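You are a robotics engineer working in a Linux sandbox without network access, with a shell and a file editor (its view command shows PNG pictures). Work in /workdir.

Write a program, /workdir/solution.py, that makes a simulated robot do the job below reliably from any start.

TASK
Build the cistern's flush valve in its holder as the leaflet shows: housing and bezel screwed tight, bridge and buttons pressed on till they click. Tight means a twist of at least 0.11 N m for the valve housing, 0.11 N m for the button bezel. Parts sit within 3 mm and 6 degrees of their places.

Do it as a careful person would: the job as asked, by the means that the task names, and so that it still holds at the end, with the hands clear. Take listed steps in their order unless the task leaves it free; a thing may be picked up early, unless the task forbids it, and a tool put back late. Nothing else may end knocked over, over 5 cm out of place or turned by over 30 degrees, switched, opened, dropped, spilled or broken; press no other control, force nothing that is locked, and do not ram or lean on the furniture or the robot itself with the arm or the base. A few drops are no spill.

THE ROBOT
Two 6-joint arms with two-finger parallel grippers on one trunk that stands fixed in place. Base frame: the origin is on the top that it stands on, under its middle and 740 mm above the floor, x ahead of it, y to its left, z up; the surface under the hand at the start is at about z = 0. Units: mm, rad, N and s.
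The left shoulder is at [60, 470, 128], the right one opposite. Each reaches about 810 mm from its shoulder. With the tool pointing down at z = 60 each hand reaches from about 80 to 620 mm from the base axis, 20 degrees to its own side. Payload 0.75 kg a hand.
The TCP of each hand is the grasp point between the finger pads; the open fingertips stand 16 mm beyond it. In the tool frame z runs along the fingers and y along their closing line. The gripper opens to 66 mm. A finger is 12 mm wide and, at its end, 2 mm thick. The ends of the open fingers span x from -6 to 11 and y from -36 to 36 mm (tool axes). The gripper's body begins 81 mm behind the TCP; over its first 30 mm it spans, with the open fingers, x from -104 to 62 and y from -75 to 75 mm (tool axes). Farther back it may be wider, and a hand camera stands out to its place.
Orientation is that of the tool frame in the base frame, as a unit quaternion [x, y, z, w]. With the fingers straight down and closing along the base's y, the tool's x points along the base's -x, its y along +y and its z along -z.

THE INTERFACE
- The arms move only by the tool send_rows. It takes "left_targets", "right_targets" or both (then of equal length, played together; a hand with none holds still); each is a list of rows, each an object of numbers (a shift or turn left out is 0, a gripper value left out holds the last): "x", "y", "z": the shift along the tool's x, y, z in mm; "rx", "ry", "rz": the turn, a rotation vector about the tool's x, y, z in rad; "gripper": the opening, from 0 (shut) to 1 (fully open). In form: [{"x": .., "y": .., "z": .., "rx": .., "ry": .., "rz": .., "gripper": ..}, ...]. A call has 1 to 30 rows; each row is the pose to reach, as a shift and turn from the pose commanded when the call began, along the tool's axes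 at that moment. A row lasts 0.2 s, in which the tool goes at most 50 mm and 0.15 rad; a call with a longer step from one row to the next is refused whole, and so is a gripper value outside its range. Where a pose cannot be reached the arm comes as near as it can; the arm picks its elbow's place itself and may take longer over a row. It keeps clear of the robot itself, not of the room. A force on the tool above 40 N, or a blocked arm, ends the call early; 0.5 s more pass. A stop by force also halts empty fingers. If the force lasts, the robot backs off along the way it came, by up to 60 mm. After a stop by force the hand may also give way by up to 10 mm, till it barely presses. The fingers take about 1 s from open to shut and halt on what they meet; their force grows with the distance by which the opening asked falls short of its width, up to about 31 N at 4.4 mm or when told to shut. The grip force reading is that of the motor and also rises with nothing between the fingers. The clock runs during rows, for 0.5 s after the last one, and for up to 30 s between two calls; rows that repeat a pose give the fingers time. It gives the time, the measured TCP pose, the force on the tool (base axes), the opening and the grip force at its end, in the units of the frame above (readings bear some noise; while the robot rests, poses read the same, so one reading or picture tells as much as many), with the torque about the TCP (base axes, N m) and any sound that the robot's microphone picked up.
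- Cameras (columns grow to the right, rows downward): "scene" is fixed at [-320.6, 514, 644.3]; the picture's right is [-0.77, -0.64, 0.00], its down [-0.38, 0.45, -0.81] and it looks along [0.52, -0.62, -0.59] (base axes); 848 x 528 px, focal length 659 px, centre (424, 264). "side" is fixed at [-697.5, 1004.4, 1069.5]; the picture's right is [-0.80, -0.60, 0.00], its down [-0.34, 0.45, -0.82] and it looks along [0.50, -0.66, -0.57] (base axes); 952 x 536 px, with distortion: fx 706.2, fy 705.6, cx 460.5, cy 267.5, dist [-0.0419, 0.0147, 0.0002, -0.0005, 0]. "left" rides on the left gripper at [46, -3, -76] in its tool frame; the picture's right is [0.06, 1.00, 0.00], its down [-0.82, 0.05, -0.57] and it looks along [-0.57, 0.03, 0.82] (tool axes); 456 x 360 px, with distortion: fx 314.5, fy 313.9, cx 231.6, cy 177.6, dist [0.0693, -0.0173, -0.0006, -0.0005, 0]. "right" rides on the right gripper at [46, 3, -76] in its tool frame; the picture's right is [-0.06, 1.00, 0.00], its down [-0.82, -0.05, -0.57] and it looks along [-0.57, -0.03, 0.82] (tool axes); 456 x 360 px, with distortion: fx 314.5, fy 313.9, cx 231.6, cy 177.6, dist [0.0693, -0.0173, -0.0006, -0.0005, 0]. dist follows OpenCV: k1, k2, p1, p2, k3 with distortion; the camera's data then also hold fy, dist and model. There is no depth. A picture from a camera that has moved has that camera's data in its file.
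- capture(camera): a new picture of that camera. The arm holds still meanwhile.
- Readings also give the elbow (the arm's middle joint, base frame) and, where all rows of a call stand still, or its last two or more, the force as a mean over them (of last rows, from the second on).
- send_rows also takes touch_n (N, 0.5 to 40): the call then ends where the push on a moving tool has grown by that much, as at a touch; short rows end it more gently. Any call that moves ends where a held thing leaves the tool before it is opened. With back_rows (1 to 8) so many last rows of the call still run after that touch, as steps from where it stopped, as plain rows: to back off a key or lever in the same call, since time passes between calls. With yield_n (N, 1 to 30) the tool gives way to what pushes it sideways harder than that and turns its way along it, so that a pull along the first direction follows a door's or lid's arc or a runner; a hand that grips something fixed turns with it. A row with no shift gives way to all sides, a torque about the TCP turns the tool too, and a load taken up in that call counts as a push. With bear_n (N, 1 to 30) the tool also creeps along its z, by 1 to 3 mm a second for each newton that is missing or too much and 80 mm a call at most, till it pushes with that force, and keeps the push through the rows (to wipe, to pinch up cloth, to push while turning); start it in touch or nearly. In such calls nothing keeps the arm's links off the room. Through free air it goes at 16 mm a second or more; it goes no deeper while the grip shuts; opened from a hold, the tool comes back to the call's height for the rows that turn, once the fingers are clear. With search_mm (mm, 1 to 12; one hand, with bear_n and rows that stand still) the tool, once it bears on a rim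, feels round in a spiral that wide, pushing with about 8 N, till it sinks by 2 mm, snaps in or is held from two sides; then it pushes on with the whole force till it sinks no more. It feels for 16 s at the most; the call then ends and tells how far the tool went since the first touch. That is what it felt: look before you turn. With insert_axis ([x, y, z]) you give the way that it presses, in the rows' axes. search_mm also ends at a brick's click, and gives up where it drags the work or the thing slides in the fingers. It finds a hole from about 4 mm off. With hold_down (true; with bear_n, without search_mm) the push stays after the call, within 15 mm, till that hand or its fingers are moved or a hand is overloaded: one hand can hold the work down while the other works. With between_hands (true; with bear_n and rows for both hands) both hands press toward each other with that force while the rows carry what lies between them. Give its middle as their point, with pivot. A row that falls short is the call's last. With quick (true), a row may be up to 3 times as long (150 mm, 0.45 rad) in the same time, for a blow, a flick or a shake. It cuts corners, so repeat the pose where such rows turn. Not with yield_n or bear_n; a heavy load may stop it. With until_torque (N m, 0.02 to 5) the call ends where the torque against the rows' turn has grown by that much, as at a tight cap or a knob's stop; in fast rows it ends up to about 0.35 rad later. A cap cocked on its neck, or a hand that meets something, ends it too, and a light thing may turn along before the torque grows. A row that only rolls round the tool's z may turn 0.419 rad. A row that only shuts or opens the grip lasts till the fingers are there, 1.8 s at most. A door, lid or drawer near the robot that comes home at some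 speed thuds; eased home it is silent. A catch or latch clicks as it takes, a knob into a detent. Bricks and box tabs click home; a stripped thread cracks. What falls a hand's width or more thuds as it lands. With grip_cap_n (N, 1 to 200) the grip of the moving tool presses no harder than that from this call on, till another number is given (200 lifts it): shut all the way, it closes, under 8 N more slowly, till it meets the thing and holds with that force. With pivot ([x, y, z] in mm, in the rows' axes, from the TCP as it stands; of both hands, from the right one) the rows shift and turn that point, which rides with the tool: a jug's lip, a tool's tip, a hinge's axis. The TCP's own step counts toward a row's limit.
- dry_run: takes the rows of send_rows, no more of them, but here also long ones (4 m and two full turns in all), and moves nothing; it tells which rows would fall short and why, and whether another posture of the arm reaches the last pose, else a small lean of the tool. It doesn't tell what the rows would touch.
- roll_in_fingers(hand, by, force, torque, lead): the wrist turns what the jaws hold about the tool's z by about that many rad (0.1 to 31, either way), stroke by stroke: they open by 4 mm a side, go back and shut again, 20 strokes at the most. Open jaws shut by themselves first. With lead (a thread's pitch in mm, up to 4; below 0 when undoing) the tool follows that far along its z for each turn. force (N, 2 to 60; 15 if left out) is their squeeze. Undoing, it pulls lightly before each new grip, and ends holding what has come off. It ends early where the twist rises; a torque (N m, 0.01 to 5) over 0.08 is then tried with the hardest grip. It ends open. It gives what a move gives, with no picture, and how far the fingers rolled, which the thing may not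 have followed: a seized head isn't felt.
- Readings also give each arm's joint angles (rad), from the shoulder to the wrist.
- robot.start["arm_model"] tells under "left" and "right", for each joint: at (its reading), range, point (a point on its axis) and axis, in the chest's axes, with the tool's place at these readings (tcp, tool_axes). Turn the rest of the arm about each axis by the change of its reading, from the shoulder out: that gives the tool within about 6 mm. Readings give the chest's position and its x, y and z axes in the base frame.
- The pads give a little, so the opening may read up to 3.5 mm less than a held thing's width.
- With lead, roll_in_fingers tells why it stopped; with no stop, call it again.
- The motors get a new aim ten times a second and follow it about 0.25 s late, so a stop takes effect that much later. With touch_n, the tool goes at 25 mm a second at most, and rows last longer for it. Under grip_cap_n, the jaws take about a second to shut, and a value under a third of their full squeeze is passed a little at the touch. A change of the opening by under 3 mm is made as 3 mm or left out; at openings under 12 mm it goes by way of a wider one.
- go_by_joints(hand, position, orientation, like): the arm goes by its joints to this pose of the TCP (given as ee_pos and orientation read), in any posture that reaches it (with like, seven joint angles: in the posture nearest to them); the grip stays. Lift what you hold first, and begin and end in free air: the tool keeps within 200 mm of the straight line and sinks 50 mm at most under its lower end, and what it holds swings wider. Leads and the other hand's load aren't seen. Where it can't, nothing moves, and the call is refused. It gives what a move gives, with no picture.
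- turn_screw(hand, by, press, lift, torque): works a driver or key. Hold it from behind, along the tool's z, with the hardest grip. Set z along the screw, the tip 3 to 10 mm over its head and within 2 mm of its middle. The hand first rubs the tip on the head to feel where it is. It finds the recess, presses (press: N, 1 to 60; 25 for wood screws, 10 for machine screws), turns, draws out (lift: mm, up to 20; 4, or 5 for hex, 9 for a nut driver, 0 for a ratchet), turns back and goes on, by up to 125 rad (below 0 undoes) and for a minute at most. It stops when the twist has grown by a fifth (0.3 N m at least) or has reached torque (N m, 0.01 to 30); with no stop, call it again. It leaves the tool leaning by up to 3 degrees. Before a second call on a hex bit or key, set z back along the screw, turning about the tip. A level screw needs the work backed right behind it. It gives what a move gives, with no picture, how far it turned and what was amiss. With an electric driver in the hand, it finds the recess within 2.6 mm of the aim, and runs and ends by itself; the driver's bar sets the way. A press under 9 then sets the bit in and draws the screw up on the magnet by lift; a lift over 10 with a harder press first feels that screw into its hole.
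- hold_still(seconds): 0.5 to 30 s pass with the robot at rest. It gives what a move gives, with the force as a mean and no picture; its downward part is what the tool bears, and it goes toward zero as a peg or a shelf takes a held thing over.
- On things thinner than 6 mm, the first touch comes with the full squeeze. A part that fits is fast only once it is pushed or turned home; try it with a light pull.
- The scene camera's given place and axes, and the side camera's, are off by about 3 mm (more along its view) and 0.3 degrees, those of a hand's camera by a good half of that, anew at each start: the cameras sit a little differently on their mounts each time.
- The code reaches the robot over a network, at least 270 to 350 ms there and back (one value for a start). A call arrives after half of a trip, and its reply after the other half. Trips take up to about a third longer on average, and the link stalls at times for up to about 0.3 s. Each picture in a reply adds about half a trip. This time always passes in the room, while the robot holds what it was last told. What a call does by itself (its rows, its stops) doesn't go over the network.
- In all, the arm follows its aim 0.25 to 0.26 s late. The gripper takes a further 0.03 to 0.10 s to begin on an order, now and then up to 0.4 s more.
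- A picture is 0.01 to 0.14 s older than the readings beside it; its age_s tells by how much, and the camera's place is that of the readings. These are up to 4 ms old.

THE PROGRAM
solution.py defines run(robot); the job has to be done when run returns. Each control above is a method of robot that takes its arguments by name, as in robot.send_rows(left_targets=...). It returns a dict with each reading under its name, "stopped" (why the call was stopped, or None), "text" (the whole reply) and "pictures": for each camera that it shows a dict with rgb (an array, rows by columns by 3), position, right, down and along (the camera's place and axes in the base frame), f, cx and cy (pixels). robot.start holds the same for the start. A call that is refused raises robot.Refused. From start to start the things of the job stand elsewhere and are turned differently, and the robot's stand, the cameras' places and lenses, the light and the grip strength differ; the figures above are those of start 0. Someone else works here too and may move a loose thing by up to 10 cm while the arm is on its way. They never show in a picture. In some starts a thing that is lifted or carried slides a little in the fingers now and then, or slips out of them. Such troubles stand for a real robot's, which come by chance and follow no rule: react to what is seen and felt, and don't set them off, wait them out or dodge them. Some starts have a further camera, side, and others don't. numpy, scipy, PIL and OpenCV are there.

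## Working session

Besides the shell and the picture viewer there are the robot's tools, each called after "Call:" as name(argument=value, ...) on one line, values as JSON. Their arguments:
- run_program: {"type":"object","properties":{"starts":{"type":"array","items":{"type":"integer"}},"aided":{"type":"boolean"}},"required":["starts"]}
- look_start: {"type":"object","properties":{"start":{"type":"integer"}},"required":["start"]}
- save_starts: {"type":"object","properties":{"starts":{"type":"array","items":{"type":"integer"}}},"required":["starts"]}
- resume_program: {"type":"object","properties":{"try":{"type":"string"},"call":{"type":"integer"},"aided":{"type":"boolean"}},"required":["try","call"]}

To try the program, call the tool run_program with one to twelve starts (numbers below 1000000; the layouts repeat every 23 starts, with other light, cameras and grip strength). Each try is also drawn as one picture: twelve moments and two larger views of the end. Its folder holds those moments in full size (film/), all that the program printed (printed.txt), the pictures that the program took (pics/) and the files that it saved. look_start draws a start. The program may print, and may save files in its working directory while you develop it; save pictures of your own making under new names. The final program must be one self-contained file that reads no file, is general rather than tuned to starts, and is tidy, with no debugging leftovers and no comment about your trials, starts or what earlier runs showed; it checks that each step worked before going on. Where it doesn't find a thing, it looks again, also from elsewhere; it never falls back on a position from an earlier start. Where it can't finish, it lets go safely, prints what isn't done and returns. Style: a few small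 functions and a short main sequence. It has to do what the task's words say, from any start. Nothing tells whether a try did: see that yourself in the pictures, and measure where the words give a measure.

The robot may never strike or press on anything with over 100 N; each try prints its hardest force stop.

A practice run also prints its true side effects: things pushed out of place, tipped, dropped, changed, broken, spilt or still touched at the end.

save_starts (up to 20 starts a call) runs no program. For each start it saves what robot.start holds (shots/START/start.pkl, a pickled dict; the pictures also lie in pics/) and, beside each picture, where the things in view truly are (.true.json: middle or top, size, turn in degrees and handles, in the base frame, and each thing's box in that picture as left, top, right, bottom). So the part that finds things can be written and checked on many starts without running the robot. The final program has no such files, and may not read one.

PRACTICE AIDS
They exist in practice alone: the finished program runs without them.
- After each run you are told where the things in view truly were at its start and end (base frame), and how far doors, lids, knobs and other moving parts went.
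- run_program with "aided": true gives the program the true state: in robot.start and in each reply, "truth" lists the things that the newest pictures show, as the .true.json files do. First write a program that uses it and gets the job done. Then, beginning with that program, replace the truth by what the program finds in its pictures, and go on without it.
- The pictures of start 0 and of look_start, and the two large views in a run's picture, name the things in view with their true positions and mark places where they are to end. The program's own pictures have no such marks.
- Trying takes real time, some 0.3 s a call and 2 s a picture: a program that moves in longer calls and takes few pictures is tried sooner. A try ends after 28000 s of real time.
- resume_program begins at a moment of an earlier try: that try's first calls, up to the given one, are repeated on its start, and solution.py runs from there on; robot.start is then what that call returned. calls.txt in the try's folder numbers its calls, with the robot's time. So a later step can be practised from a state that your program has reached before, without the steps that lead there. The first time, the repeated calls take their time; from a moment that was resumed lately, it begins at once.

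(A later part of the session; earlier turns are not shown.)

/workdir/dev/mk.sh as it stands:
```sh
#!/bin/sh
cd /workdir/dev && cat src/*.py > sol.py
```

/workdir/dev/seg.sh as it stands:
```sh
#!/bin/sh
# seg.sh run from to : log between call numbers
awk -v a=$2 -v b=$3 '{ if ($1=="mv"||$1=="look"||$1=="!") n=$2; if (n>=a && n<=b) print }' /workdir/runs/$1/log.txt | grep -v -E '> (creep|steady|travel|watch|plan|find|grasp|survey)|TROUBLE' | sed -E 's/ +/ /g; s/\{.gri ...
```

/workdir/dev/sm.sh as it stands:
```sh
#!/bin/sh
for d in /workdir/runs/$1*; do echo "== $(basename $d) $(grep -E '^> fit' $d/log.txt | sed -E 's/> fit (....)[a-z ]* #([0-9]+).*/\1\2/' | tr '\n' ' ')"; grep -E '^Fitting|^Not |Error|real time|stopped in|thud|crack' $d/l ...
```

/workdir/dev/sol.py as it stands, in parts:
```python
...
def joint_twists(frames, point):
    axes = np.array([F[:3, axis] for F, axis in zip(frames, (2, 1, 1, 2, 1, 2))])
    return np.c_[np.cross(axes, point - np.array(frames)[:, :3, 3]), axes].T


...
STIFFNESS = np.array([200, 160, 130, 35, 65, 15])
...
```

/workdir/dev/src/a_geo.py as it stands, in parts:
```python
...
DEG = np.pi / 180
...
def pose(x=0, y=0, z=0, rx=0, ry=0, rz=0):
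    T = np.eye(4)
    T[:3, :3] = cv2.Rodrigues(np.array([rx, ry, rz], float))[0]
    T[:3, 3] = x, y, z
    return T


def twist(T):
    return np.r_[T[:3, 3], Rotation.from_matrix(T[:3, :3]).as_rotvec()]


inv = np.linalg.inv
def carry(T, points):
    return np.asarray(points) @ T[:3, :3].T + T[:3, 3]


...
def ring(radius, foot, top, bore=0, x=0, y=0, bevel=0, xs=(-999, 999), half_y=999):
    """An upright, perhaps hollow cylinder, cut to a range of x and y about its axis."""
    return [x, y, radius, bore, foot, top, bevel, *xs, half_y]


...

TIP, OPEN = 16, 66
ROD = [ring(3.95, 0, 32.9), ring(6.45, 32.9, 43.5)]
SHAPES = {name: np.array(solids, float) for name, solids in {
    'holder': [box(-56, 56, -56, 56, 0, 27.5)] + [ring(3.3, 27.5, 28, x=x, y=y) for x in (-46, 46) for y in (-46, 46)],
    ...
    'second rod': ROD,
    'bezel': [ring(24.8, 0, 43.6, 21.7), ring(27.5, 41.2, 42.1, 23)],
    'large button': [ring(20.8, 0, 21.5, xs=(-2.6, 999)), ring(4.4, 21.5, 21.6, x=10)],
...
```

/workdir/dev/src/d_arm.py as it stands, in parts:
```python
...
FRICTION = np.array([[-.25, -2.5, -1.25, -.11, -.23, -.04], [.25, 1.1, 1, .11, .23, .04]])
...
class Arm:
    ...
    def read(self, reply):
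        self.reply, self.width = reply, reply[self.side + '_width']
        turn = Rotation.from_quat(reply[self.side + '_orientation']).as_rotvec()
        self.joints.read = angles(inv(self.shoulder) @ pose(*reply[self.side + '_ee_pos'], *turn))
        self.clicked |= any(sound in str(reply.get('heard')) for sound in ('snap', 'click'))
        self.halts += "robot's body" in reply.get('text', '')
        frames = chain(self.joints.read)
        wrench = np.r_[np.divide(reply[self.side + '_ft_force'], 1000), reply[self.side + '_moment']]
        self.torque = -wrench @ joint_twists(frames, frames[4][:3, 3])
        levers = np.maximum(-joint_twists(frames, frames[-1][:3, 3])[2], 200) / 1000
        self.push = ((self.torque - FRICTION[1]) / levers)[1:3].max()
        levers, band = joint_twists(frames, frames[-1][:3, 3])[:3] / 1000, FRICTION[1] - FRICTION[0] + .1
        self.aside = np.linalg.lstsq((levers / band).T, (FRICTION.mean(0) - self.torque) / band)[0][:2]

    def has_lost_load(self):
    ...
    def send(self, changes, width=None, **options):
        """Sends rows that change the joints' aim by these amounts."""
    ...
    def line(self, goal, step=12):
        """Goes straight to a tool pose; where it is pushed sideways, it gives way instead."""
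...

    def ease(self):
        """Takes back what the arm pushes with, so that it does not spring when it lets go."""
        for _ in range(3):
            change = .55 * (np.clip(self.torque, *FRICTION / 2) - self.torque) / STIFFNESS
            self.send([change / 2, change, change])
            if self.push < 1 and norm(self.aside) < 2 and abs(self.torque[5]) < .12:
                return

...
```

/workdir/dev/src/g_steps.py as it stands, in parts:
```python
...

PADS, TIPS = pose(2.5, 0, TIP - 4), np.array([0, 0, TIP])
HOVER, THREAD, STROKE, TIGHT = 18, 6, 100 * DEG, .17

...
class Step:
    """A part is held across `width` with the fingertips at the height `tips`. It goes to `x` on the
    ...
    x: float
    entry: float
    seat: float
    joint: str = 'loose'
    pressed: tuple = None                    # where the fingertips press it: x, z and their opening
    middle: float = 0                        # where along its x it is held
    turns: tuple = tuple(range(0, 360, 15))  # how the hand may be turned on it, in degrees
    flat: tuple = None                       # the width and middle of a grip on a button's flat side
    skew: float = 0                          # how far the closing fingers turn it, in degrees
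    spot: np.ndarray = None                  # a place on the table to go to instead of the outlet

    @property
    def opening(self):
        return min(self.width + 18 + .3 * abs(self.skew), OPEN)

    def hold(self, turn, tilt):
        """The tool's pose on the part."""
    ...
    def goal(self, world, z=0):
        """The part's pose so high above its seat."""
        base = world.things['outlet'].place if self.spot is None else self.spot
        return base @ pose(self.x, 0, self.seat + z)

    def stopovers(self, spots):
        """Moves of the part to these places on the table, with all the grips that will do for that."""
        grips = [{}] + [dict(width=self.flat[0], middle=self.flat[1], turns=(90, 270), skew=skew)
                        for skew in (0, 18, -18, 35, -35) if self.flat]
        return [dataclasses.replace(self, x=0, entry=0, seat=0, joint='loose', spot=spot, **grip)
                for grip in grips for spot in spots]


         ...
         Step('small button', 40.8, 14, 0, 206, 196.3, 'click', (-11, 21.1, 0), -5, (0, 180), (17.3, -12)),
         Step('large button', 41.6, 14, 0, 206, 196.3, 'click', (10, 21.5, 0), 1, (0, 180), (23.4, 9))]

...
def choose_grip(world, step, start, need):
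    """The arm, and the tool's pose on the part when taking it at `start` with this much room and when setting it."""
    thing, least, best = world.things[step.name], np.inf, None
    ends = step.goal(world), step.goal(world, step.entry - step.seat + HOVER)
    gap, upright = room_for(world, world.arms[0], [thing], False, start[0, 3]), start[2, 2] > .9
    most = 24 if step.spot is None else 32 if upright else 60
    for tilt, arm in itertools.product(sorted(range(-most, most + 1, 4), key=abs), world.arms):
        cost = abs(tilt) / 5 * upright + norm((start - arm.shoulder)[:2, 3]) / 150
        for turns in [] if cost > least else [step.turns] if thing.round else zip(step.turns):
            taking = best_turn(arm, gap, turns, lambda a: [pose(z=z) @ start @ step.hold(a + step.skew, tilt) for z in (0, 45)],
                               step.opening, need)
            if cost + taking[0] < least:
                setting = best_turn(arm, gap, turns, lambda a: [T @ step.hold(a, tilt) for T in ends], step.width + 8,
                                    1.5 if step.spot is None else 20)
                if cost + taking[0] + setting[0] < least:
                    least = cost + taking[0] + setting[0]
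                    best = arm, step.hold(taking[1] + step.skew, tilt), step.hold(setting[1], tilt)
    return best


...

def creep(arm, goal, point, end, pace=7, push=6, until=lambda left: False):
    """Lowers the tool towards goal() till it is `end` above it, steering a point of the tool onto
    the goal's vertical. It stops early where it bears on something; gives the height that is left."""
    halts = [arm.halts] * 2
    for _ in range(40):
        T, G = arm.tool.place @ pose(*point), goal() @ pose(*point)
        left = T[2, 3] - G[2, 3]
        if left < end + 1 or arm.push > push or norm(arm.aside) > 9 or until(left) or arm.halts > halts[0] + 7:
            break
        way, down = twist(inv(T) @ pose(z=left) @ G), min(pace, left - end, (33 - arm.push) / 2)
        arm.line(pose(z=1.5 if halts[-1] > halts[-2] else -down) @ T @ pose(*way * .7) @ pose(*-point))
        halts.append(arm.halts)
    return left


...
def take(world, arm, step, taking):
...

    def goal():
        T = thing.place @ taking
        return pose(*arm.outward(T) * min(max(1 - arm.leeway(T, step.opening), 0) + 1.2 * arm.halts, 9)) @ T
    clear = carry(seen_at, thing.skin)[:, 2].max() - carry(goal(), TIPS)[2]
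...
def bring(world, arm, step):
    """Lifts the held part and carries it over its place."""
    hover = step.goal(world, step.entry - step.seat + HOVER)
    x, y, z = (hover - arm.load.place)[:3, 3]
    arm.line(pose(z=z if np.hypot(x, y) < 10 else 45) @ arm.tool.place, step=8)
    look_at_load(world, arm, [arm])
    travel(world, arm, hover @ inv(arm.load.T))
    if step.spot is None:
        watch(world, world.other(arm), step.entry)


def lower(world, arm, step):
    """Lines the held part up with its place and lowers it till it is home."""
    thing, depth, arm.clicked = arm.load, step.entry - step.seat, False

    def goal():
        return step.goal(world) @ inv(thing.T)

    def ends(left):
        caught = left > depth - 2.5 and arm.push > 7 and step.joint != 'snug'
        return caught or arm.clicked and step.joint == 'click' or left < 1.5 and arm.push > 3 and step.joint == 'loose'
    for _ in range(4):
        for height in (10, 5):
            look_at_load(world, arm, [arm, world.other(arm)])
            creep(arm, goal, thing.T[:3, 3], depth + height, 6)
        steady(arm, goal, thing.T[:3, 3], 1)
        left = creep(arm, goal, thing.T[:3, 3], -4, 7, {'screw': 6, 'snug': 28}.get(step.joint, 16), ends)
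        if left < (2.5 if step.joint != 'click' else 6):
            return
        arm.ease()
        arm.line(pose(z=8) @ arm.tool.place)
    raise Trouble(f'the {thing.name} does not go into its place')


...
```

```bash
cd /workdir/dev; sh sm.sh 027; sh seg.sh 027_start8 658 760 | head -130
```

```text
== 027_start1 seal36 pist77 hous106 tube206 floa243 coll283 brid318 firs372 seco402 beze431 smal554 larg587 larg678 
 1 Fitting the large button: the large button does not go into its place.
 1 real time 1847 cpu 154
== 027_start2 seal36 pist79 hous110 tube206 floa239 coll285 brid321 firs373 seco404 beze434 smal553 larg626 larg716 
 1 Fitting the large button: the large button does not go into its place.
 1 real time 1792 cpu 163
== 027_start3 seal36 pist72 hous103 tube205 floa237 coll276 brid309 firs363 seco396 beze426 smal544 larg593 
 1 real time 1504 cpu 125
== 027_start8 seal36 pist79 hous110 tube208 floa241 coll280 brid311 firs368 seco401 beze432 beze472 beze512 smal658 smal778 smal838 smal894 smal927 smal937 
 2 Fitting the bezel: the bezel is not to be seen.
 3 Fitting the small button: the small button has not clicked.
 1 ! 920 send_rows {'heard': 'thud', 'txt': 'stops so far: 1, the hardest at 40 N'} stopped in row 3 (right hand): the force on the tool passed its limit at 40 N (the rea
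 1 TROUBLE in creep the right arm was stopped: stopped in row 3 (right hand): the force on the tool passed its limit at 40 N (the readings are from after the stop); the c
 1 TROUBLE in press the right arm was stopped: stopped in row 3 (right hand): the force on the tool passed its limit at 40 N (the readings are from after the stop); the c
 1 TROUBLE in fit the right arm was stopped: stopped in row 3 (right hand): the force on the tool passed its limit at 40 N (the readings are from after the stop); the com
 1 Fitting the small button: the right arm was stopped: stopped in row 3 (right hand): the force on the tool passed its limit at 40 N (the readings are from after the stop);
 1 ! 921 send_rows {'heard': 'thud, thud, thud, thud', 'txt': 'stops so far: 1, the hardest at 40 N'} None
 1 Fitting the small button: the small button is not seen in its place.
 1 Fitting the small button: the small button is not to be seen.
 1 real time 2437 cpu 186
 L658 r bezel set 0.41/0.9/1 [0.4 0.1 162.8 0.0 -1.0 -0.0] true[0 -0] z[162 206] tilt 0 yaw 27 
> fit #658 t=1180
 chosen None ['right', (12, 180), (12, 180)]
 > take #658 t=1180
659l tip[-509.7 89.6 255.5] F [-1 4 1] M-0.03 w66 
660r tip[-7.6 1.6 52.5] F [0 -2 1] M-0.04 w65 
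 L661 r loose 0.54/1.0/1 [338.7 -86.3 0.3 -0.1 0.0 4.5] true[327 -88] z[0 22] tilt 0 yaw 5 
662r tip[-7.4 1.5 52.4] F [0 -2 1] M0.01 w58 
663r tip[-6.7 0.5 41.1] F [0 -3 0] M0.00 w58 
664r tip[-5.3 0.3 30.1] F [0 -3 0] M-0.08 w58 
665r tip[-5.9 -0.1 28.7] F [0 -4 1] M0.05 w58 
 L666 r loose 0.53/1.0/1 [338.7 -86.3 0.3 -0.1 0.0 4.4] true[327 -88] z[0 22] tilt 0 yaw 5 
667r tip[-5.5 -0.6 17.4] F [0 -3 -0] M-0.09 w58 
668r tip[-6.0 -0.4 14.2] F [0 -3 -1] M-0.06 w58 
 L669 r loose 0.53/1.0/1 [338.7 -86.3 0.2 -0.2 0.1 4.3] true[327 -88] z[0 22] tilt 0 yaw 5 
670r tip[-6.3 -0.0 14.1] F [1 -3 -1] M0.06 w40 
 > bring #670 t=1202
671r [338.7 -86.4 46.4 0.1 0.4 4.6] F [0 3 -8] M0.07 w40 
 L672 r held 0.53/0.8/1 [337.7 -86.0 46.5 -0.9 0.2 4.4] grip[-0.4 0.1 -0.4 0.0 -0.9] true[326 -88] z[47 69] tilt 0 yaw 5 
673r [-0.3 -3.1 220.8 -0.6 0.2 -0.1] F [0 1 2] M-0.02 w40 
 > lower #673 t=1212
 L674 r held 0.66/0.8/1 [-1.0 -2.5 220.0 -0.8 0.1 0.8] grip[-0.5 0.2 -0.6 0.2 -1.1] true[-12 -3] z[222 244] tilt 1 yaw 1 
 L675 l held 0.29/0.8/3 [-1.0 -2.4 219.9 -0.8 0.1 0.9] grip[-0.5 0.2 -0.6 0.2 -1.1] true[-12 -3] z[222 244] tilt 1 yaw 1 
676r [-1.4 -0.7 215.4 -0.5 -0.2 0.6] F [0 -1 -2] M0.02 w40 
 L677 r held 0.65/0.8/0 [-1.8 -0.5 215.0 -0.4 -0.2 0.6] grip[-0.5 0.3 -0.6 0.2 -1.1] true[-12 -1] z[217 239] tilt 1 yaw 0 
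 L678 l held 0.15/0.9/0 [-1.8 -0.5 215.0 -0.4 -0.2 0.7] grip[-0.5 0.3 -0.6 0.2 -1.1] true[-12 -1] z[217 239] tilt 1 yaw 0 
679r [0.4 0.5 211.6 -0.1 0.2 0.2] F [0 -1 -1] M0.01 w40 
680r [0.6 2.2 204.0 -0.1 -0.1 -0.6] F [0 -1 -1] M0.02 w40 
681r [-0.7 0.1 197.6 0.2 -0.1 -0.2] F [1 -1 -2] M-0.01 w40 
682r [-0.7 -0.0 195.7 0.6 -0.1 0.2] F [0 -1 0] M-0.02 w40 
683r [-1.1 0.1 195.6 0.9 0.2 0.0] F [-1 -2 2] M-0.04 w40 
684r [-0.6 0.2 195.6 0.8 -0.1 -0.4] F [-1 -3 6] M0.00 w40 
685r [-0.3 -0.0 195.5 0.7 0.1 -0.2] F [0 -1 7] M-0.01 w40 
686r [1.8 -0.3 196.2 0.2 0.2 0.1] F [0 -2 6] M-0.04 w40 
687r [0.6 0.1 195.5 0.3 -0.2 0.2] F [-1 -4 9] M-0.01 w40 
688r [-0.4 -0.1 194.8 0.4 0.2 -0.4] F [-1 -5 12] M-0.01 w40 
689r [6.9 -1.2 197.0 0.6 0.1 -0.2] F [0 -1 1] M-0.01 w40 
690r [1.3 -0.2 195.7 0.6 -0.2 -0.1] F [0 1 2] M-0.02 w40 
691r [0.2 -0.2 195.2 0.5 0.2 -0.2] F [0 0 3] M0.01 w40 
692r [0.1 -0.0 195.0 0.4 -0.2 0.4] F [1 -1 5] M0.00 w40 
693r [-0.3 0.0 195.0 0.4 -0.2 -0.1] F [0 -2 7] M0.02 w40 
694r [-0.5 0.1 194.9 0.4 0.1 -0.1] F [-1 -4 11] M-0.03 w40 
695r [-0.9 0.3 194.8 0.5 0.0 0.2] F [-1 -4 12] M-0.02 w40 
696r [1.4 0.0 195.6 1.0 -0.3 0.3] F [0 0 0] M0.02 w40 
697r [1.3 -0.1 195.7 0.9 0.1 0.2] F [0 0 2] M-0.01 w40 
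698r [0.1 -0.1 195.3 0.5 0.2 -0.2] F [0 0 4] M-0.03 w40 
699r [-0.0 0.1 194.9 0.4 -0.3 -0.1] F [-1 -4 8] M0.04 w40 
700r [-0.1 -0.0 194.9 0.5 -0.1 0.2] F [0 -2 8] M-0.04 w40 
701r [-0.2 -0.0 194.8 0.5 0.1 -0.2] F [-1 -3 11] M0.02 w40 
702r [-0.2 0.1 194.8 0.4 -0.0 0.1] F [-1 -3 13] M0.00 w40 
703r [-0.2 0.1 194.5 0.4 -0.0 0.1] F [-1 -2 13] M0.02 w40 
704r [-0.2 0.1 194.4 0.4 -0.0 0.1] F [-1 -6 14] M0.05 w40 
705r [5.4 -0.5 196.5 0.5 -0.1 0.0] F [0 -1 1] M-0.02 w40 
706r [1.5 -0.5 195.8 0.5 -0.1 -0.3] F [1 1 1] M0.06 w40 
707r [0.5 0.0 195.5 0.6 0.1 0.3] F [0 -2 1] M-0.02 w40 
708r [0.3 0.0 195.4 0.4 0.2 -0.0] F [0 0 3] M-0.01 w40 
709r [-1.3 0.2 194.8 0.6 -0.4 0.0] F [-2 -4 8] M0.00 w40 
710r [1.7 -0.5 195.8 0.7 -0.3 0.0] F [0 -1 0] M0.03 w40 
711r [0.4 -0.2 195.7 0.4 -0.3 -0.1] F [1 1 1] M0.04 w40 
712r [-1.0 0.1 195.0 1.0 0.0 0.3] F [0 -4 7] M-0.02 w40 
713r [-0.2 0.3 195.5 0.4 -0.0 -0.1] F [0 0 4] M-0.02 w40 
714r [-1.6 0.2 195.0 0.7 -0.1 0.1] F [-1 -4 5] M-0.01 w40 
715r [-0.5 -0.1 194.8 0.6 -0.2 0.1] F [-1 -4 9] M0.01 w40 
716r [0.0 -0.2 194.8 0.4 0.1 -0.1] F [-1 -1 7] M0.04 w40 
717r [0.2 -0.2 194.7 0.3 0.1 -0.1] F [0 -1 10] M-0.01 w40 
718r [-0.3 -0.1 194.4 0.4 -0.1 0.2] F [-1 -3 13] M-0.04 w40 
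719r [-0.7 -0.1 194.4 0.4 -0.1 -0.1] F [-1 -3 15] M0.03 w40 
 > let_go #719 t=1279
720r [-1.1 -0.3 194.9 0.6 -0.0 -0.2] F [0 -1 2] M0.01 w40 
721r [-1.0 -0.2 195.4 0.6 -0.0 -0.2] F [0 -2 -1] M0.02 w40 
722r [-1.0 -0.2 195.4 0.6 -0.0 -0.2] F [0 -1 -2] M-0.05 w40 
723r tip[-6.0 -0.1 13.9] F [0 -1 -3] M0.00 w53 
724r tip[-4.0 -0.2 43.1] F [0 1 1] M0.02 w53 
 > check #724 t=1287
 L725 l set 0.60/0.7/1 [0.2 -0.2 197.6 0.0 -0.0 0.0] true[-12 0] z[198 220] tilt 0 yaw 1 
 L726 r set 0.54/0.9/2 [-0.7 0.3 197.7 -0.2 -0.5 0.7] true[-12 0] z[198 220] tilt 0 yaw 1 
 > press #726 t=1287
727r tip[-3.1 -0.3 42.9] F [-1 0 1] M0.02 w0 
728r tip[-7.9 -0.7 33.0] F [0 -2 1] M-0.03 w0 
729r tip[-9.8 -0.8 32.0] F [0 1 2] M-0.02 w0 
730r tip[-10.6 0.2 31.7] F [0 1 1] M0.00 w0 
731r tip[-12.1 -0.4 24.3] F [0 -1 -2] M-0.02 w0 
732r tip[-11.3 0.0 22.7] F [0 -1 -1] M-0.00 w0 
733r tip[-10.4 0.6 22.6] F [0 -1 1] M0.03 w0 
734r tip[-9.1 1.6 22.5] F [0 -1 5] M-0.00 w0 
735r tip[-10.7 1.7 22.8] F [0 -4 9] M0.01 w0 
736r tip[-11.3 1.3 21.5] F [0 -5 11] M0.02 w0 
737r tip[-6.4 0.1 22.2] F [0 -1 -2] M-0.02 w0 
738r tip[-8.5 0.8 22.3] F [-1 -1 6] M0.08 w0 
739r tip[-9.6 0.9 22.5] F [0 -4 11] M-0.04 w0 
740r tip[-14.0 0.2 23.4] F [0 -3 7] M0.03 w0 
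741r tip[-11.8 -0.1 22.8] F [0 -3 3] M0.04 w0 
742r tip[-11.2 0.0 22.7] F [1 -1 4] M-0.00 w0 
743r tip[-9.8 0.9 22.4] F [0 -2 8] M0.07 w0 
744r tip[-10.5 0.9 22.6] F [0 -5 10] M0.05 w0 
745r tip[-6.6 -0.1 22.2] F [0 -1 -1] M0.04 w0 
746r tip[-8.8 -0.6 22.4] F [-1 -1 4] M-0.03 w0 
747r tip[-10.2 -0.5 22.4] F [0 -1 8] M-0.01 w0 
748r tip[-11.5 -0.7 22.6] F [0 -2 11] M0.02 w0 
749r tip[-13.2 0.8 21.6] F [-1 -5 10] M0.03 w0 
750r tip[-8.3 -0.1 22.2] F [0 -1 -0] M0.00 w0 
751r tip[-8.6 0.4 22.3] F [0 0 4] M-0.00 w0 
752r tip[-10.0 0.2 22.6] F [0 -2 7] M-0.00 w0 
753r tip[-11.1 -0.0 22.7] F [-1 -3 12] M0.04 w0 
754r tip[-11.9 0.8 21.3] F [-1 -5 11] M0.05 w0 
755r tip[-7.7 -0.9 22.1] F [0 -1 -0] M-0.02 w0 
756r tip[-8.8 -0.1 22.6] F [0 -1 2] M0.01 w0 
757r tip[-9.5 0.2 22.5] F [-1 -4 5] M0.05 w0 
758r tip[-13.0 0.6 23.1] F [0 0 5] M0.01 w0 
759r tip[-13.2 -0.0 23.0] F [0 -3 5] M-0.08 w0 
760r tip[-10.9 0.1 22.6] F [-1 -3 5] M-0.03 w0 
```

View /workdir/start0/pics/000_scene.png

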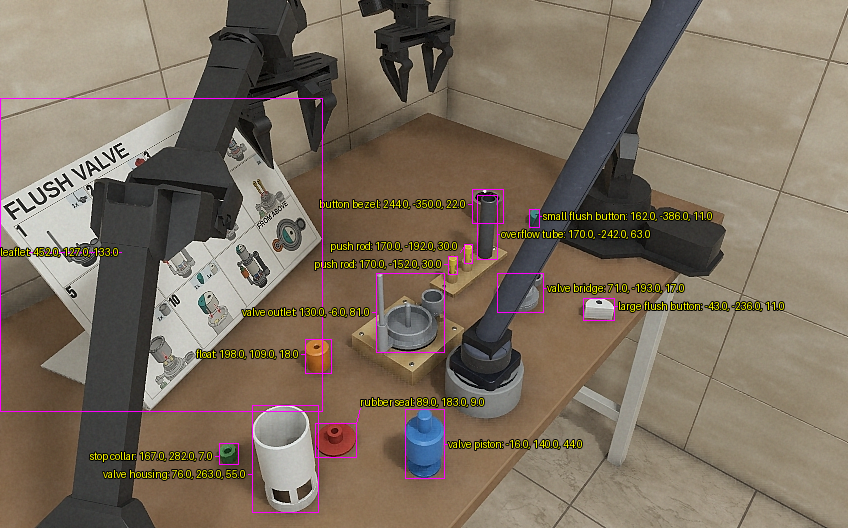

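```bash
cd /workdir/dev; for s in 1 2 3 8; do echo "== $s"; grep -E -A1 "heard" ../runs/027_start$s/log.txt | grep -E ' mv ' | sed -E 's/ +/ /g' | cut -c1-120; done; sh seg.sh 027_start8 50 78; sh seg.sh 027_start8 325 367
```

```text
== 1
 mv 367 r 3 tip[0.0 -0.0 11.0] F [-1 -1 18] M0.03 w 55.4 
 mv 581 r 3 part[0.4 -0.4 195.9 0.7 -0.1 0.1] F [-1 -1 14] M0.01 w 39.8 
 mv 747 r 3 tip[10.1 -0.3 20.7] F [-0 0 21] M0.06 w 0.0 
== 2
 mv 368 r 3 tip[0.1 1.2 10.2] F [1 -2 25] M0.11 w 54.6 
 mv 621 r 3 part[0.0 0.2 195.8 0.7 -0.2 0.0] F [-1 -1 16] M0.01 w 39.9 
 mv 773 r 3 tip[9.6 -1.0 19.9] F [0 0 18] M-0.01 w 0.0 
== 3
 mv 358 l 3 tip[-0.8 1.1 10.4] F [0 -1 23] M0.12 w 54.3 
 mv 588 l 3 tip[-11.6 -0.8 21.0] F [0 1 24] M-0.00 w 0.0 
 mv 638 l 3 tip[8.8 1.1 21.0] F [-1 2 23] M0.04 w 0.0 
== 8
 mv 364 r 3 tip[0.5 -0.8 11.3] F [-0 -2 4] M0.01 w 55.0 
 mv 920 r 3 tip[5.4 -1.6 -0.8] F [-1 -0 -2] M0.02 w 0.0 
 mv 921 l 3 tip[-173.7 -33.0 146.1] F [-1 3 1] M0.03 w 66.0 
50l [-146.7 -9.4 46.8 0.1 -0.3 14.4] F [0 -2 -11] M-0.01 w16 
 L51 l seal held 0.67/0.7/0 [-146.6 -9.3 46.6 -0.1 -0.6 14.3] grip[-0.7 -0.3 0.1 0.2 -0.2] true[-146 -10] z[47 65] tilt 0 yaw 27 
52l [-2.8 -0.7 91.1 0.4 0.2 0.4] F [0 2 1] M-0.00 w16 
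 > lower seal #52 t=117
 L53 l seal held 0.62/0.7/0 [-2.8 -0.9 90.9 0.3 0.2 0.4] grip[-0.6 -0.4 0.2 0.2 -0.3] true[-2 -1] z[90 109] tilt 1 yaw 13 
 L54 r seal held 0.68/0.7/0 [-2.8 -0.9 90.8 0.4 0.3 0.4] grip[-0.6 -0.4 0.1 0.1 -0.3] true[-2 -1] z[90 109] tilt 1 yaw 13 
55l [-2.2 0.5 86.7 0.7 0.1 -0.0] F [0 2 1] M0.02 w16 
 L56 l seal held 0.63/0.7/0 [-2.0 0.4 86.8 0.6 0.1 -0.0] grip[-0.7 -0.4 0.2 0.1 -0.3] true[-1 0] z[86 105] tilt 1 yaw 13 
 L57 r seal held 0.64/0.7/0 [-2.0 0.3 86.7 0.6 0.2 -0.0] grip[-0.6 -0.5 0.2 0.1 -0.3] true[-1 0] z[86 105] tilt 1 yaw 13 
58l [-1.0 0.7 83.3 0.2 0.2 -0.0] F [0 2 1] M-0.01 w16 
59l [-0.3 0.3 81.8 0.1 -0.4 0.0] F [-1 1 -0] M-0.02 w16 
60l [0.6 -1.0 76.9 0.1 -0.0 -0.2] F [-1 1 1] M-0.04 w16 
61l [1.4 -0.8 75.5 -0.4 -0.0 -0.2] F [-1 3 13] M0.01 w16 
62l [2.6 -0.6 74.7 -1.2 -0.1 0.3] F [-1 4 17] M0.03 w16 
63l [2.1 0.1 65.6 -0.6 0.1 0.1] F [-1 2 13] M0.04 w16 
64l [1.4 0.4 59.0 -0.3 -0.1 0.1] F [-1 0 11] M0.03 w16 
65l [1.1 0.2 52.9 -0.1 -0.1 0.1] F [0 2 14] M0.03 w16 
66l [1.4 0.0 47.5 -0.5 -0.1 0.1] F [0 2 16] M-0.00 w16 
67l [0.7 -0.1 40.7 -0.1 0.0 -0.2] F [-1 2 17] M-0.00 w16 
68l [0.6 -0.0 38.0 -0.3 0.1 -0.2] F [-1 3 20] M0.04 w16 
69l [0.7 0.1 37.9 -0.3 -0.2 0.0] F [-2 4 27] M0.03 w15 
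70l [0.8 0.1 37.8 -0.9 -0.4 0.6] F [-1 4 25] M0.08 w15 
71l [0.8 0.2 37.7 -0.7 -0.3 0.5] F [0 0 22] M0.05 w15 
72l [0.7 0.1 37.6 -0.4 0.2 0.6] F [0 2 27] M0.10 w15 
73l [0.8 0.1 37.5 -0.4 0.1 0.3] F [0 3 31] M0.22 w15 
 > let_go seal #73 t=146
74l [1.2 0.4 37.5 -0.4 -0.1 0.2] F [1 2 1] M0.01 w15 
75l [1.2 0.4 37.5 -0.4 -0.1 0.2] F [0 0 1] M-0.01 w15 
76l tip[2.6 0.6 6.1] F [0 1 -2] M-0.04 w28 
77l tip[2.7 0.7 38.6] F [0 -2 -8] M-0.02 w28 
 > check seal #77 t=153
 L78 l seal set 0.75/0.6/1 [-0.4 0.1 38.6 -0.6 -0.3 -0.0] true[0 0] z[38 56] tilt 0 yaw 10 
325r tip[0.3 1.2 13.6] F [-1 -2 4] M0.03 w49 
 > bring bridge #325 t=583
326r [194.0 -55.7 49.0 0.8 -0.2 8.9] F [0 2 -9] M0.03 w49 
 L327 r bridge held 0.57/0.7/1 [193.5 -55.5 48.3 0.8 0.2 9.1] grip[-0.8 -0.1 0.4 -0.3 0.5] true[198 -57] z[47 83] tilt 1 yaw 8 
328r [-1.4 -1.8 173.9 -0.3 -0.1 0.6] F [0 1 1] M-0.03 w49 
 > lower bridge #328 t=591
 L329 r bridge held 0.56/0.7/0 [-1.3 -1.8 173.8 -0.4 0.2 0.6] grip[-0.9 -0.2 0.3 -0.5 0.4] true[3 -2] z[174 209] tilt 0 yaw 0 
 L330 l bridge held 0.48/0.9/1 [-1.4 -1.8 173.9 -0.4 0.2 0.6] grip[-0.9 -0.2 0.3 -0.6 0.4] true[3 -2] z[174 209] tilt 0 yaw 0 
331r [-1.4 -1.1 165.7 -0.4 -0.1 -0.0] F [0 0 -4] M0.05 w49 
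 L332 r bridge held 0.55/0.7/0 [-1.6 -1.0 165.7 -0.3 -0.0 -0.0] grip[-0.9 -0.2 0.3 -0.6 0.4] true[3 -1] z[166 201] tilt 0 yaw -1 
 L333 l bridge held 0.50/0.9/1 [-1.6 -0.9 166.0 -0.3 0.0 -0.0] grip[-0.9 -0.2 0.3 -0.6 0.4] true[3 -1] z[166 201] tilt 0 yaw -1 
334r [0.6 -1.0 163.4 -0.3 -0.1 -0.1] F [0 -1 -3] M-0.02 w49 
335r [0.9 -0.1 163.3 -0.3 -0.1 -0.1] F [0 -1 -3] M-0.04 w49 
336r [0.5 0.3 155.6 -0.2 0.5 -0.2] F [0 -1 -3] M-0.01 w49 
337r [0.1 0.8 148.7 -0.1 -0.1 0.1] F [-1 -1 -2] M0.01 w49 
338r [0.0 -0.3 141.4 0.2 -0.1 0.2] F [0 -1 -2] M0.05 w49 
339r [-0.5 -0.2 141.2 0.8 0.0 0.2] F [0 -2 2] M0.02 w49 
340r [-0.2 -0.1 141.2 0.7 0.1 -0.3] F [0 1 5] M-0.01 w49 
341r [-0.2 -0.1 141.1 0.7 0.1 -0.3] F [-1 -3 9] M-0.05 w49 
342r [-1.4 0.1 141.2 0.9 -0.1 -0.1] F [0 -1 14] M-0.00 w49 
343r [-1.4 0.2 141.0 1.3 -0.1 -0.1] F [0 -2 17] M0.00 w49 
 > let_go bridge #343 t=614
344r [-1.5 0.1 141.2 1.2 0.1 0.1] F [0 -2 0] M-0.04 w49 
345r [-1.6 0.1 141.3 1.3 0.0 0.3] F [0 1 -2] M-0.03 w49 
346r tip[-0.9 0.5 15.6] F [0 1 -0] M0.00 w62 
347r tip[-1.1 0.5 58.6] F [0 1 2] M-0.02 w62 
 > check bridge #347 t=621
 L348 l bridge set 0.46/1.0/1 [-0.1 -0.3 141.4 0.1 0.5 0.2] true[5 -0] z[141 175] tilt 0 yaw 1 
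 L349 r bridge set 0.61/0.7/1 [-0.1 -0.2 141.4 0.1 0.2 0.4] true[5 -0] z[141 175] tilt 0 yaw 1 
 > press bridge #349 t=621
350r tip[-0.6 0.2 57.5] F [0 1 -0] M0.04 w55 
351r tip[0.0 -1.9 48.1] F [0 -2 0] M0.01 w55 
352r tip[-0.5 -0.1 39.3] F [-1 -2 1] M-0.01 w55 
353r tip[0.2 -0.0 27.0] F [0 -1 -3] M-0.02 w55 
354r tip[0.5 -0.2 23.2] F [0 -1 -3] M-0.02 w55 
355r tip[-0.2 0.9 21.8] F [-1 -1 -3] M-0.02 w55 
356r tip[-0.1 0.6 13.9] F [0 -1 -2] M0.01 w55 
357r tip[-0.5 -0.6 12.2] F [0 0 -0] M-0.03 w55 
358r tip[-0.5 -0.5 12.1] F [0 -2 6] M0.00 w55 
359r tip[1.8 -0.5 12.3] F [-1 1 2] M-0.02 w55 
360r tip[-0.7 -0.3 12.4] F [-1 -1 10] M0.02 w55 
361r tip[-2.0 -0.3 12.5] F [-1 -4 13] M-0.01 w55 
362r tip[-0.8 -0.3 12.2] F [-1 -1 17] M0.00 w55 
363r tip[-1.2 -0.2 12.2] F [-1 -5 21] M0.03 w55 
 ! 364 send_rows {'heard': 'snap'} None
364r tip[0.5 -0.8 11.3] F [0 -2 4] M0.01 w55 
365r tip[0.7 -0.8 11.4] F [0 0 -3] M0.03 w55 
366r tip[2.3 -0.9 55.8] F [0 1 0] M0.01 w55 
 > check bridge #366 t=650
 L367 l bridge set 0.45/1.0/1 [-0.1 -0.4 140.4 0.1 0.6 0.4] true[5 -0] z[140 174] tilt 0 yaw 0 
```

```bash
cd /workdir/dev; export OMP_NUM_THREADS=1; cat > t6.py <<'E'
import pickle,sys,numpy as np
from sol import *
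np.set_printoptions(precision=2,suppress=True,linewidth=200)
M=pickle.load(open(f'/workdir/runs/{sys.argv[1]}/moves.pkl','rb'))
for n,side,q0,t0,ch,q1,t1,want,st in M:
    if int(sys.argv[2])<=n<=int(sys.argv[3]):
        print(n,st[:5],'t1',t1,'dt',(t1-t0)[:5],'pred',(STIFFNESS*(ch-(q1-q0)))[:5],'cmd',(STIFFNESS*ch)[:5])
E
python t6.py 027_start8 338 345; python t6.py 027_start8 66 75
```

```text
338 creep t1 [ 0.05 -3.29  0.41 -0.13 -0.23  0.05] dt [ 0.49  0.16  0.05 -0.04  0.06] pred [ 0.19  0.83 -1.31  0.15  0.6 ] cmd [ 0.53 -0.86  4.27  0.16 -1.87]
339 creep t1 [ 0.51 -0.81  1.62 -0.09 -0.37  0.02] dt [ 0.45  2.48  1.21  0.04 -0.14] pred [-0.23  2.22 -0.13  0.02  0.23] cmd [-0.44  0.82  1.97  0.1  -0.88]
340 creep t1 [-0.    3.85  0.65 -0.15  0.4  -0.01] dt [-0.51  4.66 -0.96 -0.06  0.77] pred [ 0.17  3.    0.55 -0.1  -0.22] cmd [ 0.01  3.06  0.46 -0.06 -0.09]
341 creep t1 [-0.18  5.71  2.22 -0.05 -0.37 -0.05] dt [-0.18  1.86  1.57  0.1  -0.77] pred [ 0.37  1.12  0.82 -0.06 -0.78] cmd [ 0.37  1.11  0.87 -0.06 -0.81]
342 creep t1 [ 0.35  8.57  3.97 -0.35  0.1  -0.  ] dt [ 0.53  2.86  1.75 -0.29  0.47] pred [0.25 0.99 0.65 0.02 0.11] cmd [ 0.55  1.12  0.47 -0.12 -0.16]
343 creep t1 [ 0.89 10.08  5.78 -0.23 -0.07  0.  ] dt [ 0.54  1.51  1.81  0.11 -0.17] pred [-0.36  2.07 -0.93  0.15  0.84] cmd [-0.44  1.03  0.61  0.16  0.13]
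344 let_g t1 [ 0.37  1.34  0.74  0.13 -0.38 -0.04] dt [-0.52 -8.74 -5.04  0.36 -0.31] pred [-0.1  -5.59 -2.34 -0.05 -0.24] cmd [-0.42 -5.24 -2.9   0.1   0.  ]
345 let_g t1 [ 0.11  0.09 -0.95  0.14  0.16 -0.03] dt [-0.26 -1.25 -1.69  0.02  0.54] pred [-0.22 -0.27 -0.33 -0.    0.28] cmd [-0.14 -0.43 -0.13 -0.04  0.15]
66 creep t1 [-0.16  5.85  5.45  0.   -0.32 -0.  ] dt [ 0.1  -0.17  0.56 -0.13  0.06] pred [ 0.13  0.8  -0.29 -0.1   0.4 ] cmd [ 0.03  1.27  1.7  -0.11 -1.25]
67 creep t1 [ 0.28  6.51  5.68 -0.01 -0.34 -0.  ] dt [ 0.44  0.67  0.23 -0.01 -0.02] pred [ 0.27 -0.27  0.44 -0.04 -0.21] cmd [ 0.33  1.8   1.05 -0.09 -0.81]
68 creep t1 [ 0.15  9.75  6.7  -0.08 -0.4   0.04] dt [-0.13  3.24  1.02 -0.07 -0.06] pred [-0.28  1.11  0.37  0.17 -0.37] cmd [ 0.01  1.3   1.38  0.08 -1.16]
69 creep t1 [ 0.42 12.83  8.59  0.15 -0.6   0.03] dt [ 0.28  3.08  1.89  0.23 -0.2 ] pred [ 0.04  1.11  0.3   0.02 -0.27] cmd [-0.58  0.99  0.53  0.27 -0.46]
70 creep t1 [-0.19 10.02  8.16  0.15 -0.63  0.08] dt [-0.61 -2.81 -0.43 -0.   -0.03] pred [-0.93 -0.85  0.64 -0.02  0.08] cmd [-0.94 -1.81  1.92 -0.   -0.82]
71 creep t1 [-0.15 10.56  5.   -0.05  0.26  0.05] dt [ 0.04  0.54 -3.16 -0.21  0.89] pred [ 0.62  1.44 -2.38 -0.35  0.94] cmd [ 0.7   1.73 -2.71 -0.37  1.17]
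72 creep t1 [-0.02 12.87  4.87 -0.11  0.04  0.1 ] dt [ 0.12  2.3  -0.13 -0.06 -0.22] pred [-0.13  0.76 -0.63  0.13 -0.49] cmd [ 0.6   1.52 -1.56 -0.15  0.16]
73 creep t1 [-0.55 14.81  5.31  0.25 -0.1   0.22] dt [-0.53  1.94  0.44  0.36 -0.14] pred [-0.35  0.98  0.15  0.27 -0.39] cmd [-0.54  0.92  0.28  0.33 -0.51]
74 let_g t1 [-0.63  1.64  0.19 -0.01 -0.32  0.01] dt [ -0.07 -13.17  -5.12  -0.26  -0.22] pred [ 0.43 -8.13 -2.28 -0.22 -0.09] cmd [ 0.24 -7.84 -2.64 -0.11  0.  ]
75 let_g t1 [-0.03  1.47 -1.03 -0.1   0.19 -0.01] dt [ 0.6  -0.17 -1.22 -0.09  0.51] pred [ 0.28 -0.6   0.    0.    0.11] cmd [ 0.28 -0.6   0.    0.    0.11]
```

```bash
cd /workdir/dev; cp -r src src_027; python - <<'E'
import re
def sub(fn,a,b,c=1):
    s=open('src/'+fn).read(); assert s.count(a)>=1,(fn,a); assert c!=1 or s.count(a)==1,(fn,a,s.count(a)); open('src/'+fn,'w').write(s.replace(a,b))
sub('d_arm.py','''        levers = np.maximum(-joint_twists(frames, frames[-1][:3, 3])[2], 200) / 1000
        self.push = ((self.torque - FRICTION[1]) / levers)[1:3].max()
        levers, band = joint_twists(frames, frames[-1][:3, 3])[:3] / 1000, FRICTION[1] - FRICTION[0] + .1
        self.aside = np.linalg.lstsq((levers / band).T, (FRICTION.mean(0) - self.torque) / band)[0][:2]
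''','''        self.levers, band = joint_twists(frames, carry(frames[-1], TIPS))[:3] / 1000, FRICTION[1] - FRICTION[0] + .1
        self.push = ((self.torque - FRICTION[1]) / np.maximum(-self.levers[2], .2))[1:3].max()
        self.aside = np.linalg.lstsq((self.levers / band).T, (FRICTION.mean(0) - self.torque) / band)[0][:2]
''')
sub('d_arm.py','''    def ease(self):
        """Takes back what the arm pushes with, so that it does not spring when it lets go."""
        for _ in range(3):
            change = .55 * (np.clip(self.torque, *FRICTION / 2) - self.torque) / STIFFNESS
            self.send([change / 2, change, change])
''','''    def strain(self, torque):
        """Brings the joints of an arm that bears on something to about these torques."""
        change = .55 * (torque - self.torque) / STIFFNESS
        self.send([change / 2, change, change])

    def bear(self, force):
        """Presses straight down with the fingertips."""
        self.strain(FRICTION[1] * [0, 1, 1, 0, 0, 0] - force * self.levers[2])

    def ease(self):
        """Takes back what the arm pushes with, so that it does not spring when it lets go."""
        for _ in range(3):
            self.strain(np.clip(self.torque, *FRICTION / 2))
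''')
sub('a_geo.py','TIP, OPEN = 16, 66\n','TIP, OPEN = 16, 66\nTIPS, PADS = np.array([0, 0, TIP]), pose(2.5, 0, TIP - 4)\n')
sub('g_steps.py','PADS, TIPS = pose(2.5, 0, TIP - 4), np.array([0, 0, TIP])\n','')
sub('a_geo.py',"[ring(24.8, 0, 43.6, 21.7), ring(27.5, 41.2, 42.1, 23)]","[ring(24.8, 0, 42.6, 21.7), ring(27.8, 42.1, 43.1, 21.7)]")
sub('g_steps.py','''        way, down = twist(inv(T) @ pose(z=left) @ G), min(pace, left - end, (33 - arm.push) / 2)
        arm.line(pose(z=1.5 if halts[-1] > halts[-2] else -down) @ T @ pose(*way * .7) @ pose(*-point))
''','''        way, rise = twist(inv(T) @ pose(z=left) @ G), 1.5 if halts[-1] > halts[-2] else -min(pace, left - end)
        if arm.push > TOUCH:
            arm.bear(min(arm.push + pace, push + 3))
        else:
            arm.line(pose(z=rise) @ T @ pose(*way * .7) @ pose(*-point))
''')
sub('g_steps.py','''    the goal's vertical. It stops early where it bears on something; gives the height that is left."""''','''    the goal's vertical. What it meets it presses with up to `push`; gives the height that is left."""''')
sub('g_steps.py','HOVER, THREAD, STROKE, TIGHT = 18, 6, 100 * DEG, .17','HOVER, THREAD, STROKE, TIGHT, TOUCH = 18, 6, 100 * DEG, .17, 6')
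sub('g_steps.py','pace=7, push=6, until','pace=7, push=TOUCH, until')
sub('g_steps.py','''    skew: float = 0   ''','''    berth: float = 0                         # how far along x it keeps from its neighbour on the way down
    skew: float = 0   ''')
sub('g_steps.py','''    def stopovers(self, spots):''','''    def hover(self, world):
        """The part's pose before it is lowered."""
        return self.goal(world, self.entry - self.seat + HOVER) @ pose(self.berth)

    def stopovers(self, spots):''')
sub('g_steps.py',"Step('large button', 41.6, 14, 0, 206, 196.3, 'click', (10, 21.5, 0), 1, (0, 180), (23.4, 9))","Step('large button', 41.6, 14.5, 0, 206, 196.3, 'click', (10, 21.5, 0), 6, (0, 180), (23.4, 9), 3)")
sub('g_steps.py',"ends = step.goal(world), step.goal(world, step.entry - step.seat + HOVER)","ends = step.goal(world), step.hover(world)")
sub('g_steps.py',"hover = step.goal(world, step.entry - step.seat + HOVER)","hover = step.hover(world)")
sub('g_steps.py','''    def goal():
        return step.goal(world) @ inv(thing.T)
''','''    def goal():
        return step.goal(world) @ pose(berth) @ inv(thing.T)
''')
sub('g_steps.py','''        for height in (10, 5):
''','''        for height, berth in ((10, step.berth), (5, 0)):
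''')
E
sh mk.sh; cat off2.py; ls sv; cat t4.py
```

```text
"""replays a run's survey; gives (world, [(arm, view, camera place)])"""
import sys,time
from common import *
import sol
from sol import *
from off1 import Mock,true_places,err
def pics(run):
    for f in sorted(glob.glob(f'/workdir/runs/{run}/pics/*t.png'),key=lambda f:int(f.split('/')[-1].split('_')[0])):
        if '/000_' in f: continue
        p=json.load(open(f[:-3]+'json')); p['rgb']=cv2.imread(f)[...,::-1]; yield f.endswith('right.png'),p
def replay(run):
    s=int(run.split('start')[1]); R=Mock(); f=f'/workdir/runs/{run}/start.pkl'
    R.start=pickle.load(open(f,'rb')) if os.path.exists(f) else start(s); w=World(R); out=[]; old=run<'009'
    for i,(side,p) in zip(range(16 if old else 18),pics(run)):
        arm=w.arms[side]; arm.tool.put(pose(),SHAKE,arm.joints); R.pic=p
        if (i%8==0 if old else i<2): w.gauge_camera(arm)
        if old or i>1: v=w.look(arm); out.append((arm,v,arm.joints.read.copy(),p))
    return w,out,true_places(s%23)
if __name__=='__main__':
  for run in sys.argv[1:]:
    w,out,W=replay(run); R=w.robot
    for o in (w,*w.arms): o.robot=None
    pickle.dump((w,[(a,q,p) for a,v,q,p in out],W),open(f'sv/{run}.pkl','wb'))
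    print(run,' '.join(f'{n[:5]}:{t.sightings}{err(t,W).round().astype(int).tolist() if t.state!="lost" else "LOST"}'.replace(' ','') for n,t in w.things.items() if t.state=='lost' or t.sightings<2 or norm(err(t,W))>12),flush=True)
008_start1.pkl
008_start10.pkl
008_start14.pkl
008_start2.pkl
008_start20.pkl
008_start21.pkl
008_start3.pkl
008_start4.pkl
008_start6.pkl
008_start8.pkl
027_start1.pkl
027_start2.pkl
027_start3.pkl
027_start8.pkl
from common import *
from sol import *
D=[]
for f in sorted(glob.glob('sv/*.pkl')):
    w,out,W=pickle.load(open(f,'rb')); t=w.things['bezel']; P=t.place if t.state!='lost' else [T for n,T in W if n=='bezel'][0]; k=0
    for a,q,p in out:
        a.joints.read=q; T=inv(a.camera.place)@P
        if norm(T[:3,3])>450 or k>1: continue
        v=View(p); v.mask_fingers(inv(a.camera.T),66)
        if v.outline(t.shape,T)[2]>.9:
            pts,tg,_=v.outline(t.shape,T); L=v.likely('bezel'); D.append((v,v.slide(T,pts,tg,L,10)[1],L)); k+=1
for R,b,b0,z in [(27.5,21.7,21.7,42.6),(27.8,21.7,21.7,42.6),(27.5,22.2,21.7,42.6),(27.8,22.2,22,42.6),(27.5,22.6,22.3,42.6),(27.2,22.2,21.7,42.6)]:
    sh=np.array([ring(24.8,0,z-.5,b0),ring(R,z-1,z,b)])
    s=[v.fit(lambda T:v.outline(sh,T),T,T,spread(40,40,1,.3,.3,.1),L,2.5)[0] for v,T,L in D]; print(R,b,b0,np.percentile(s,[0,10,50,90]).round(2))
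```

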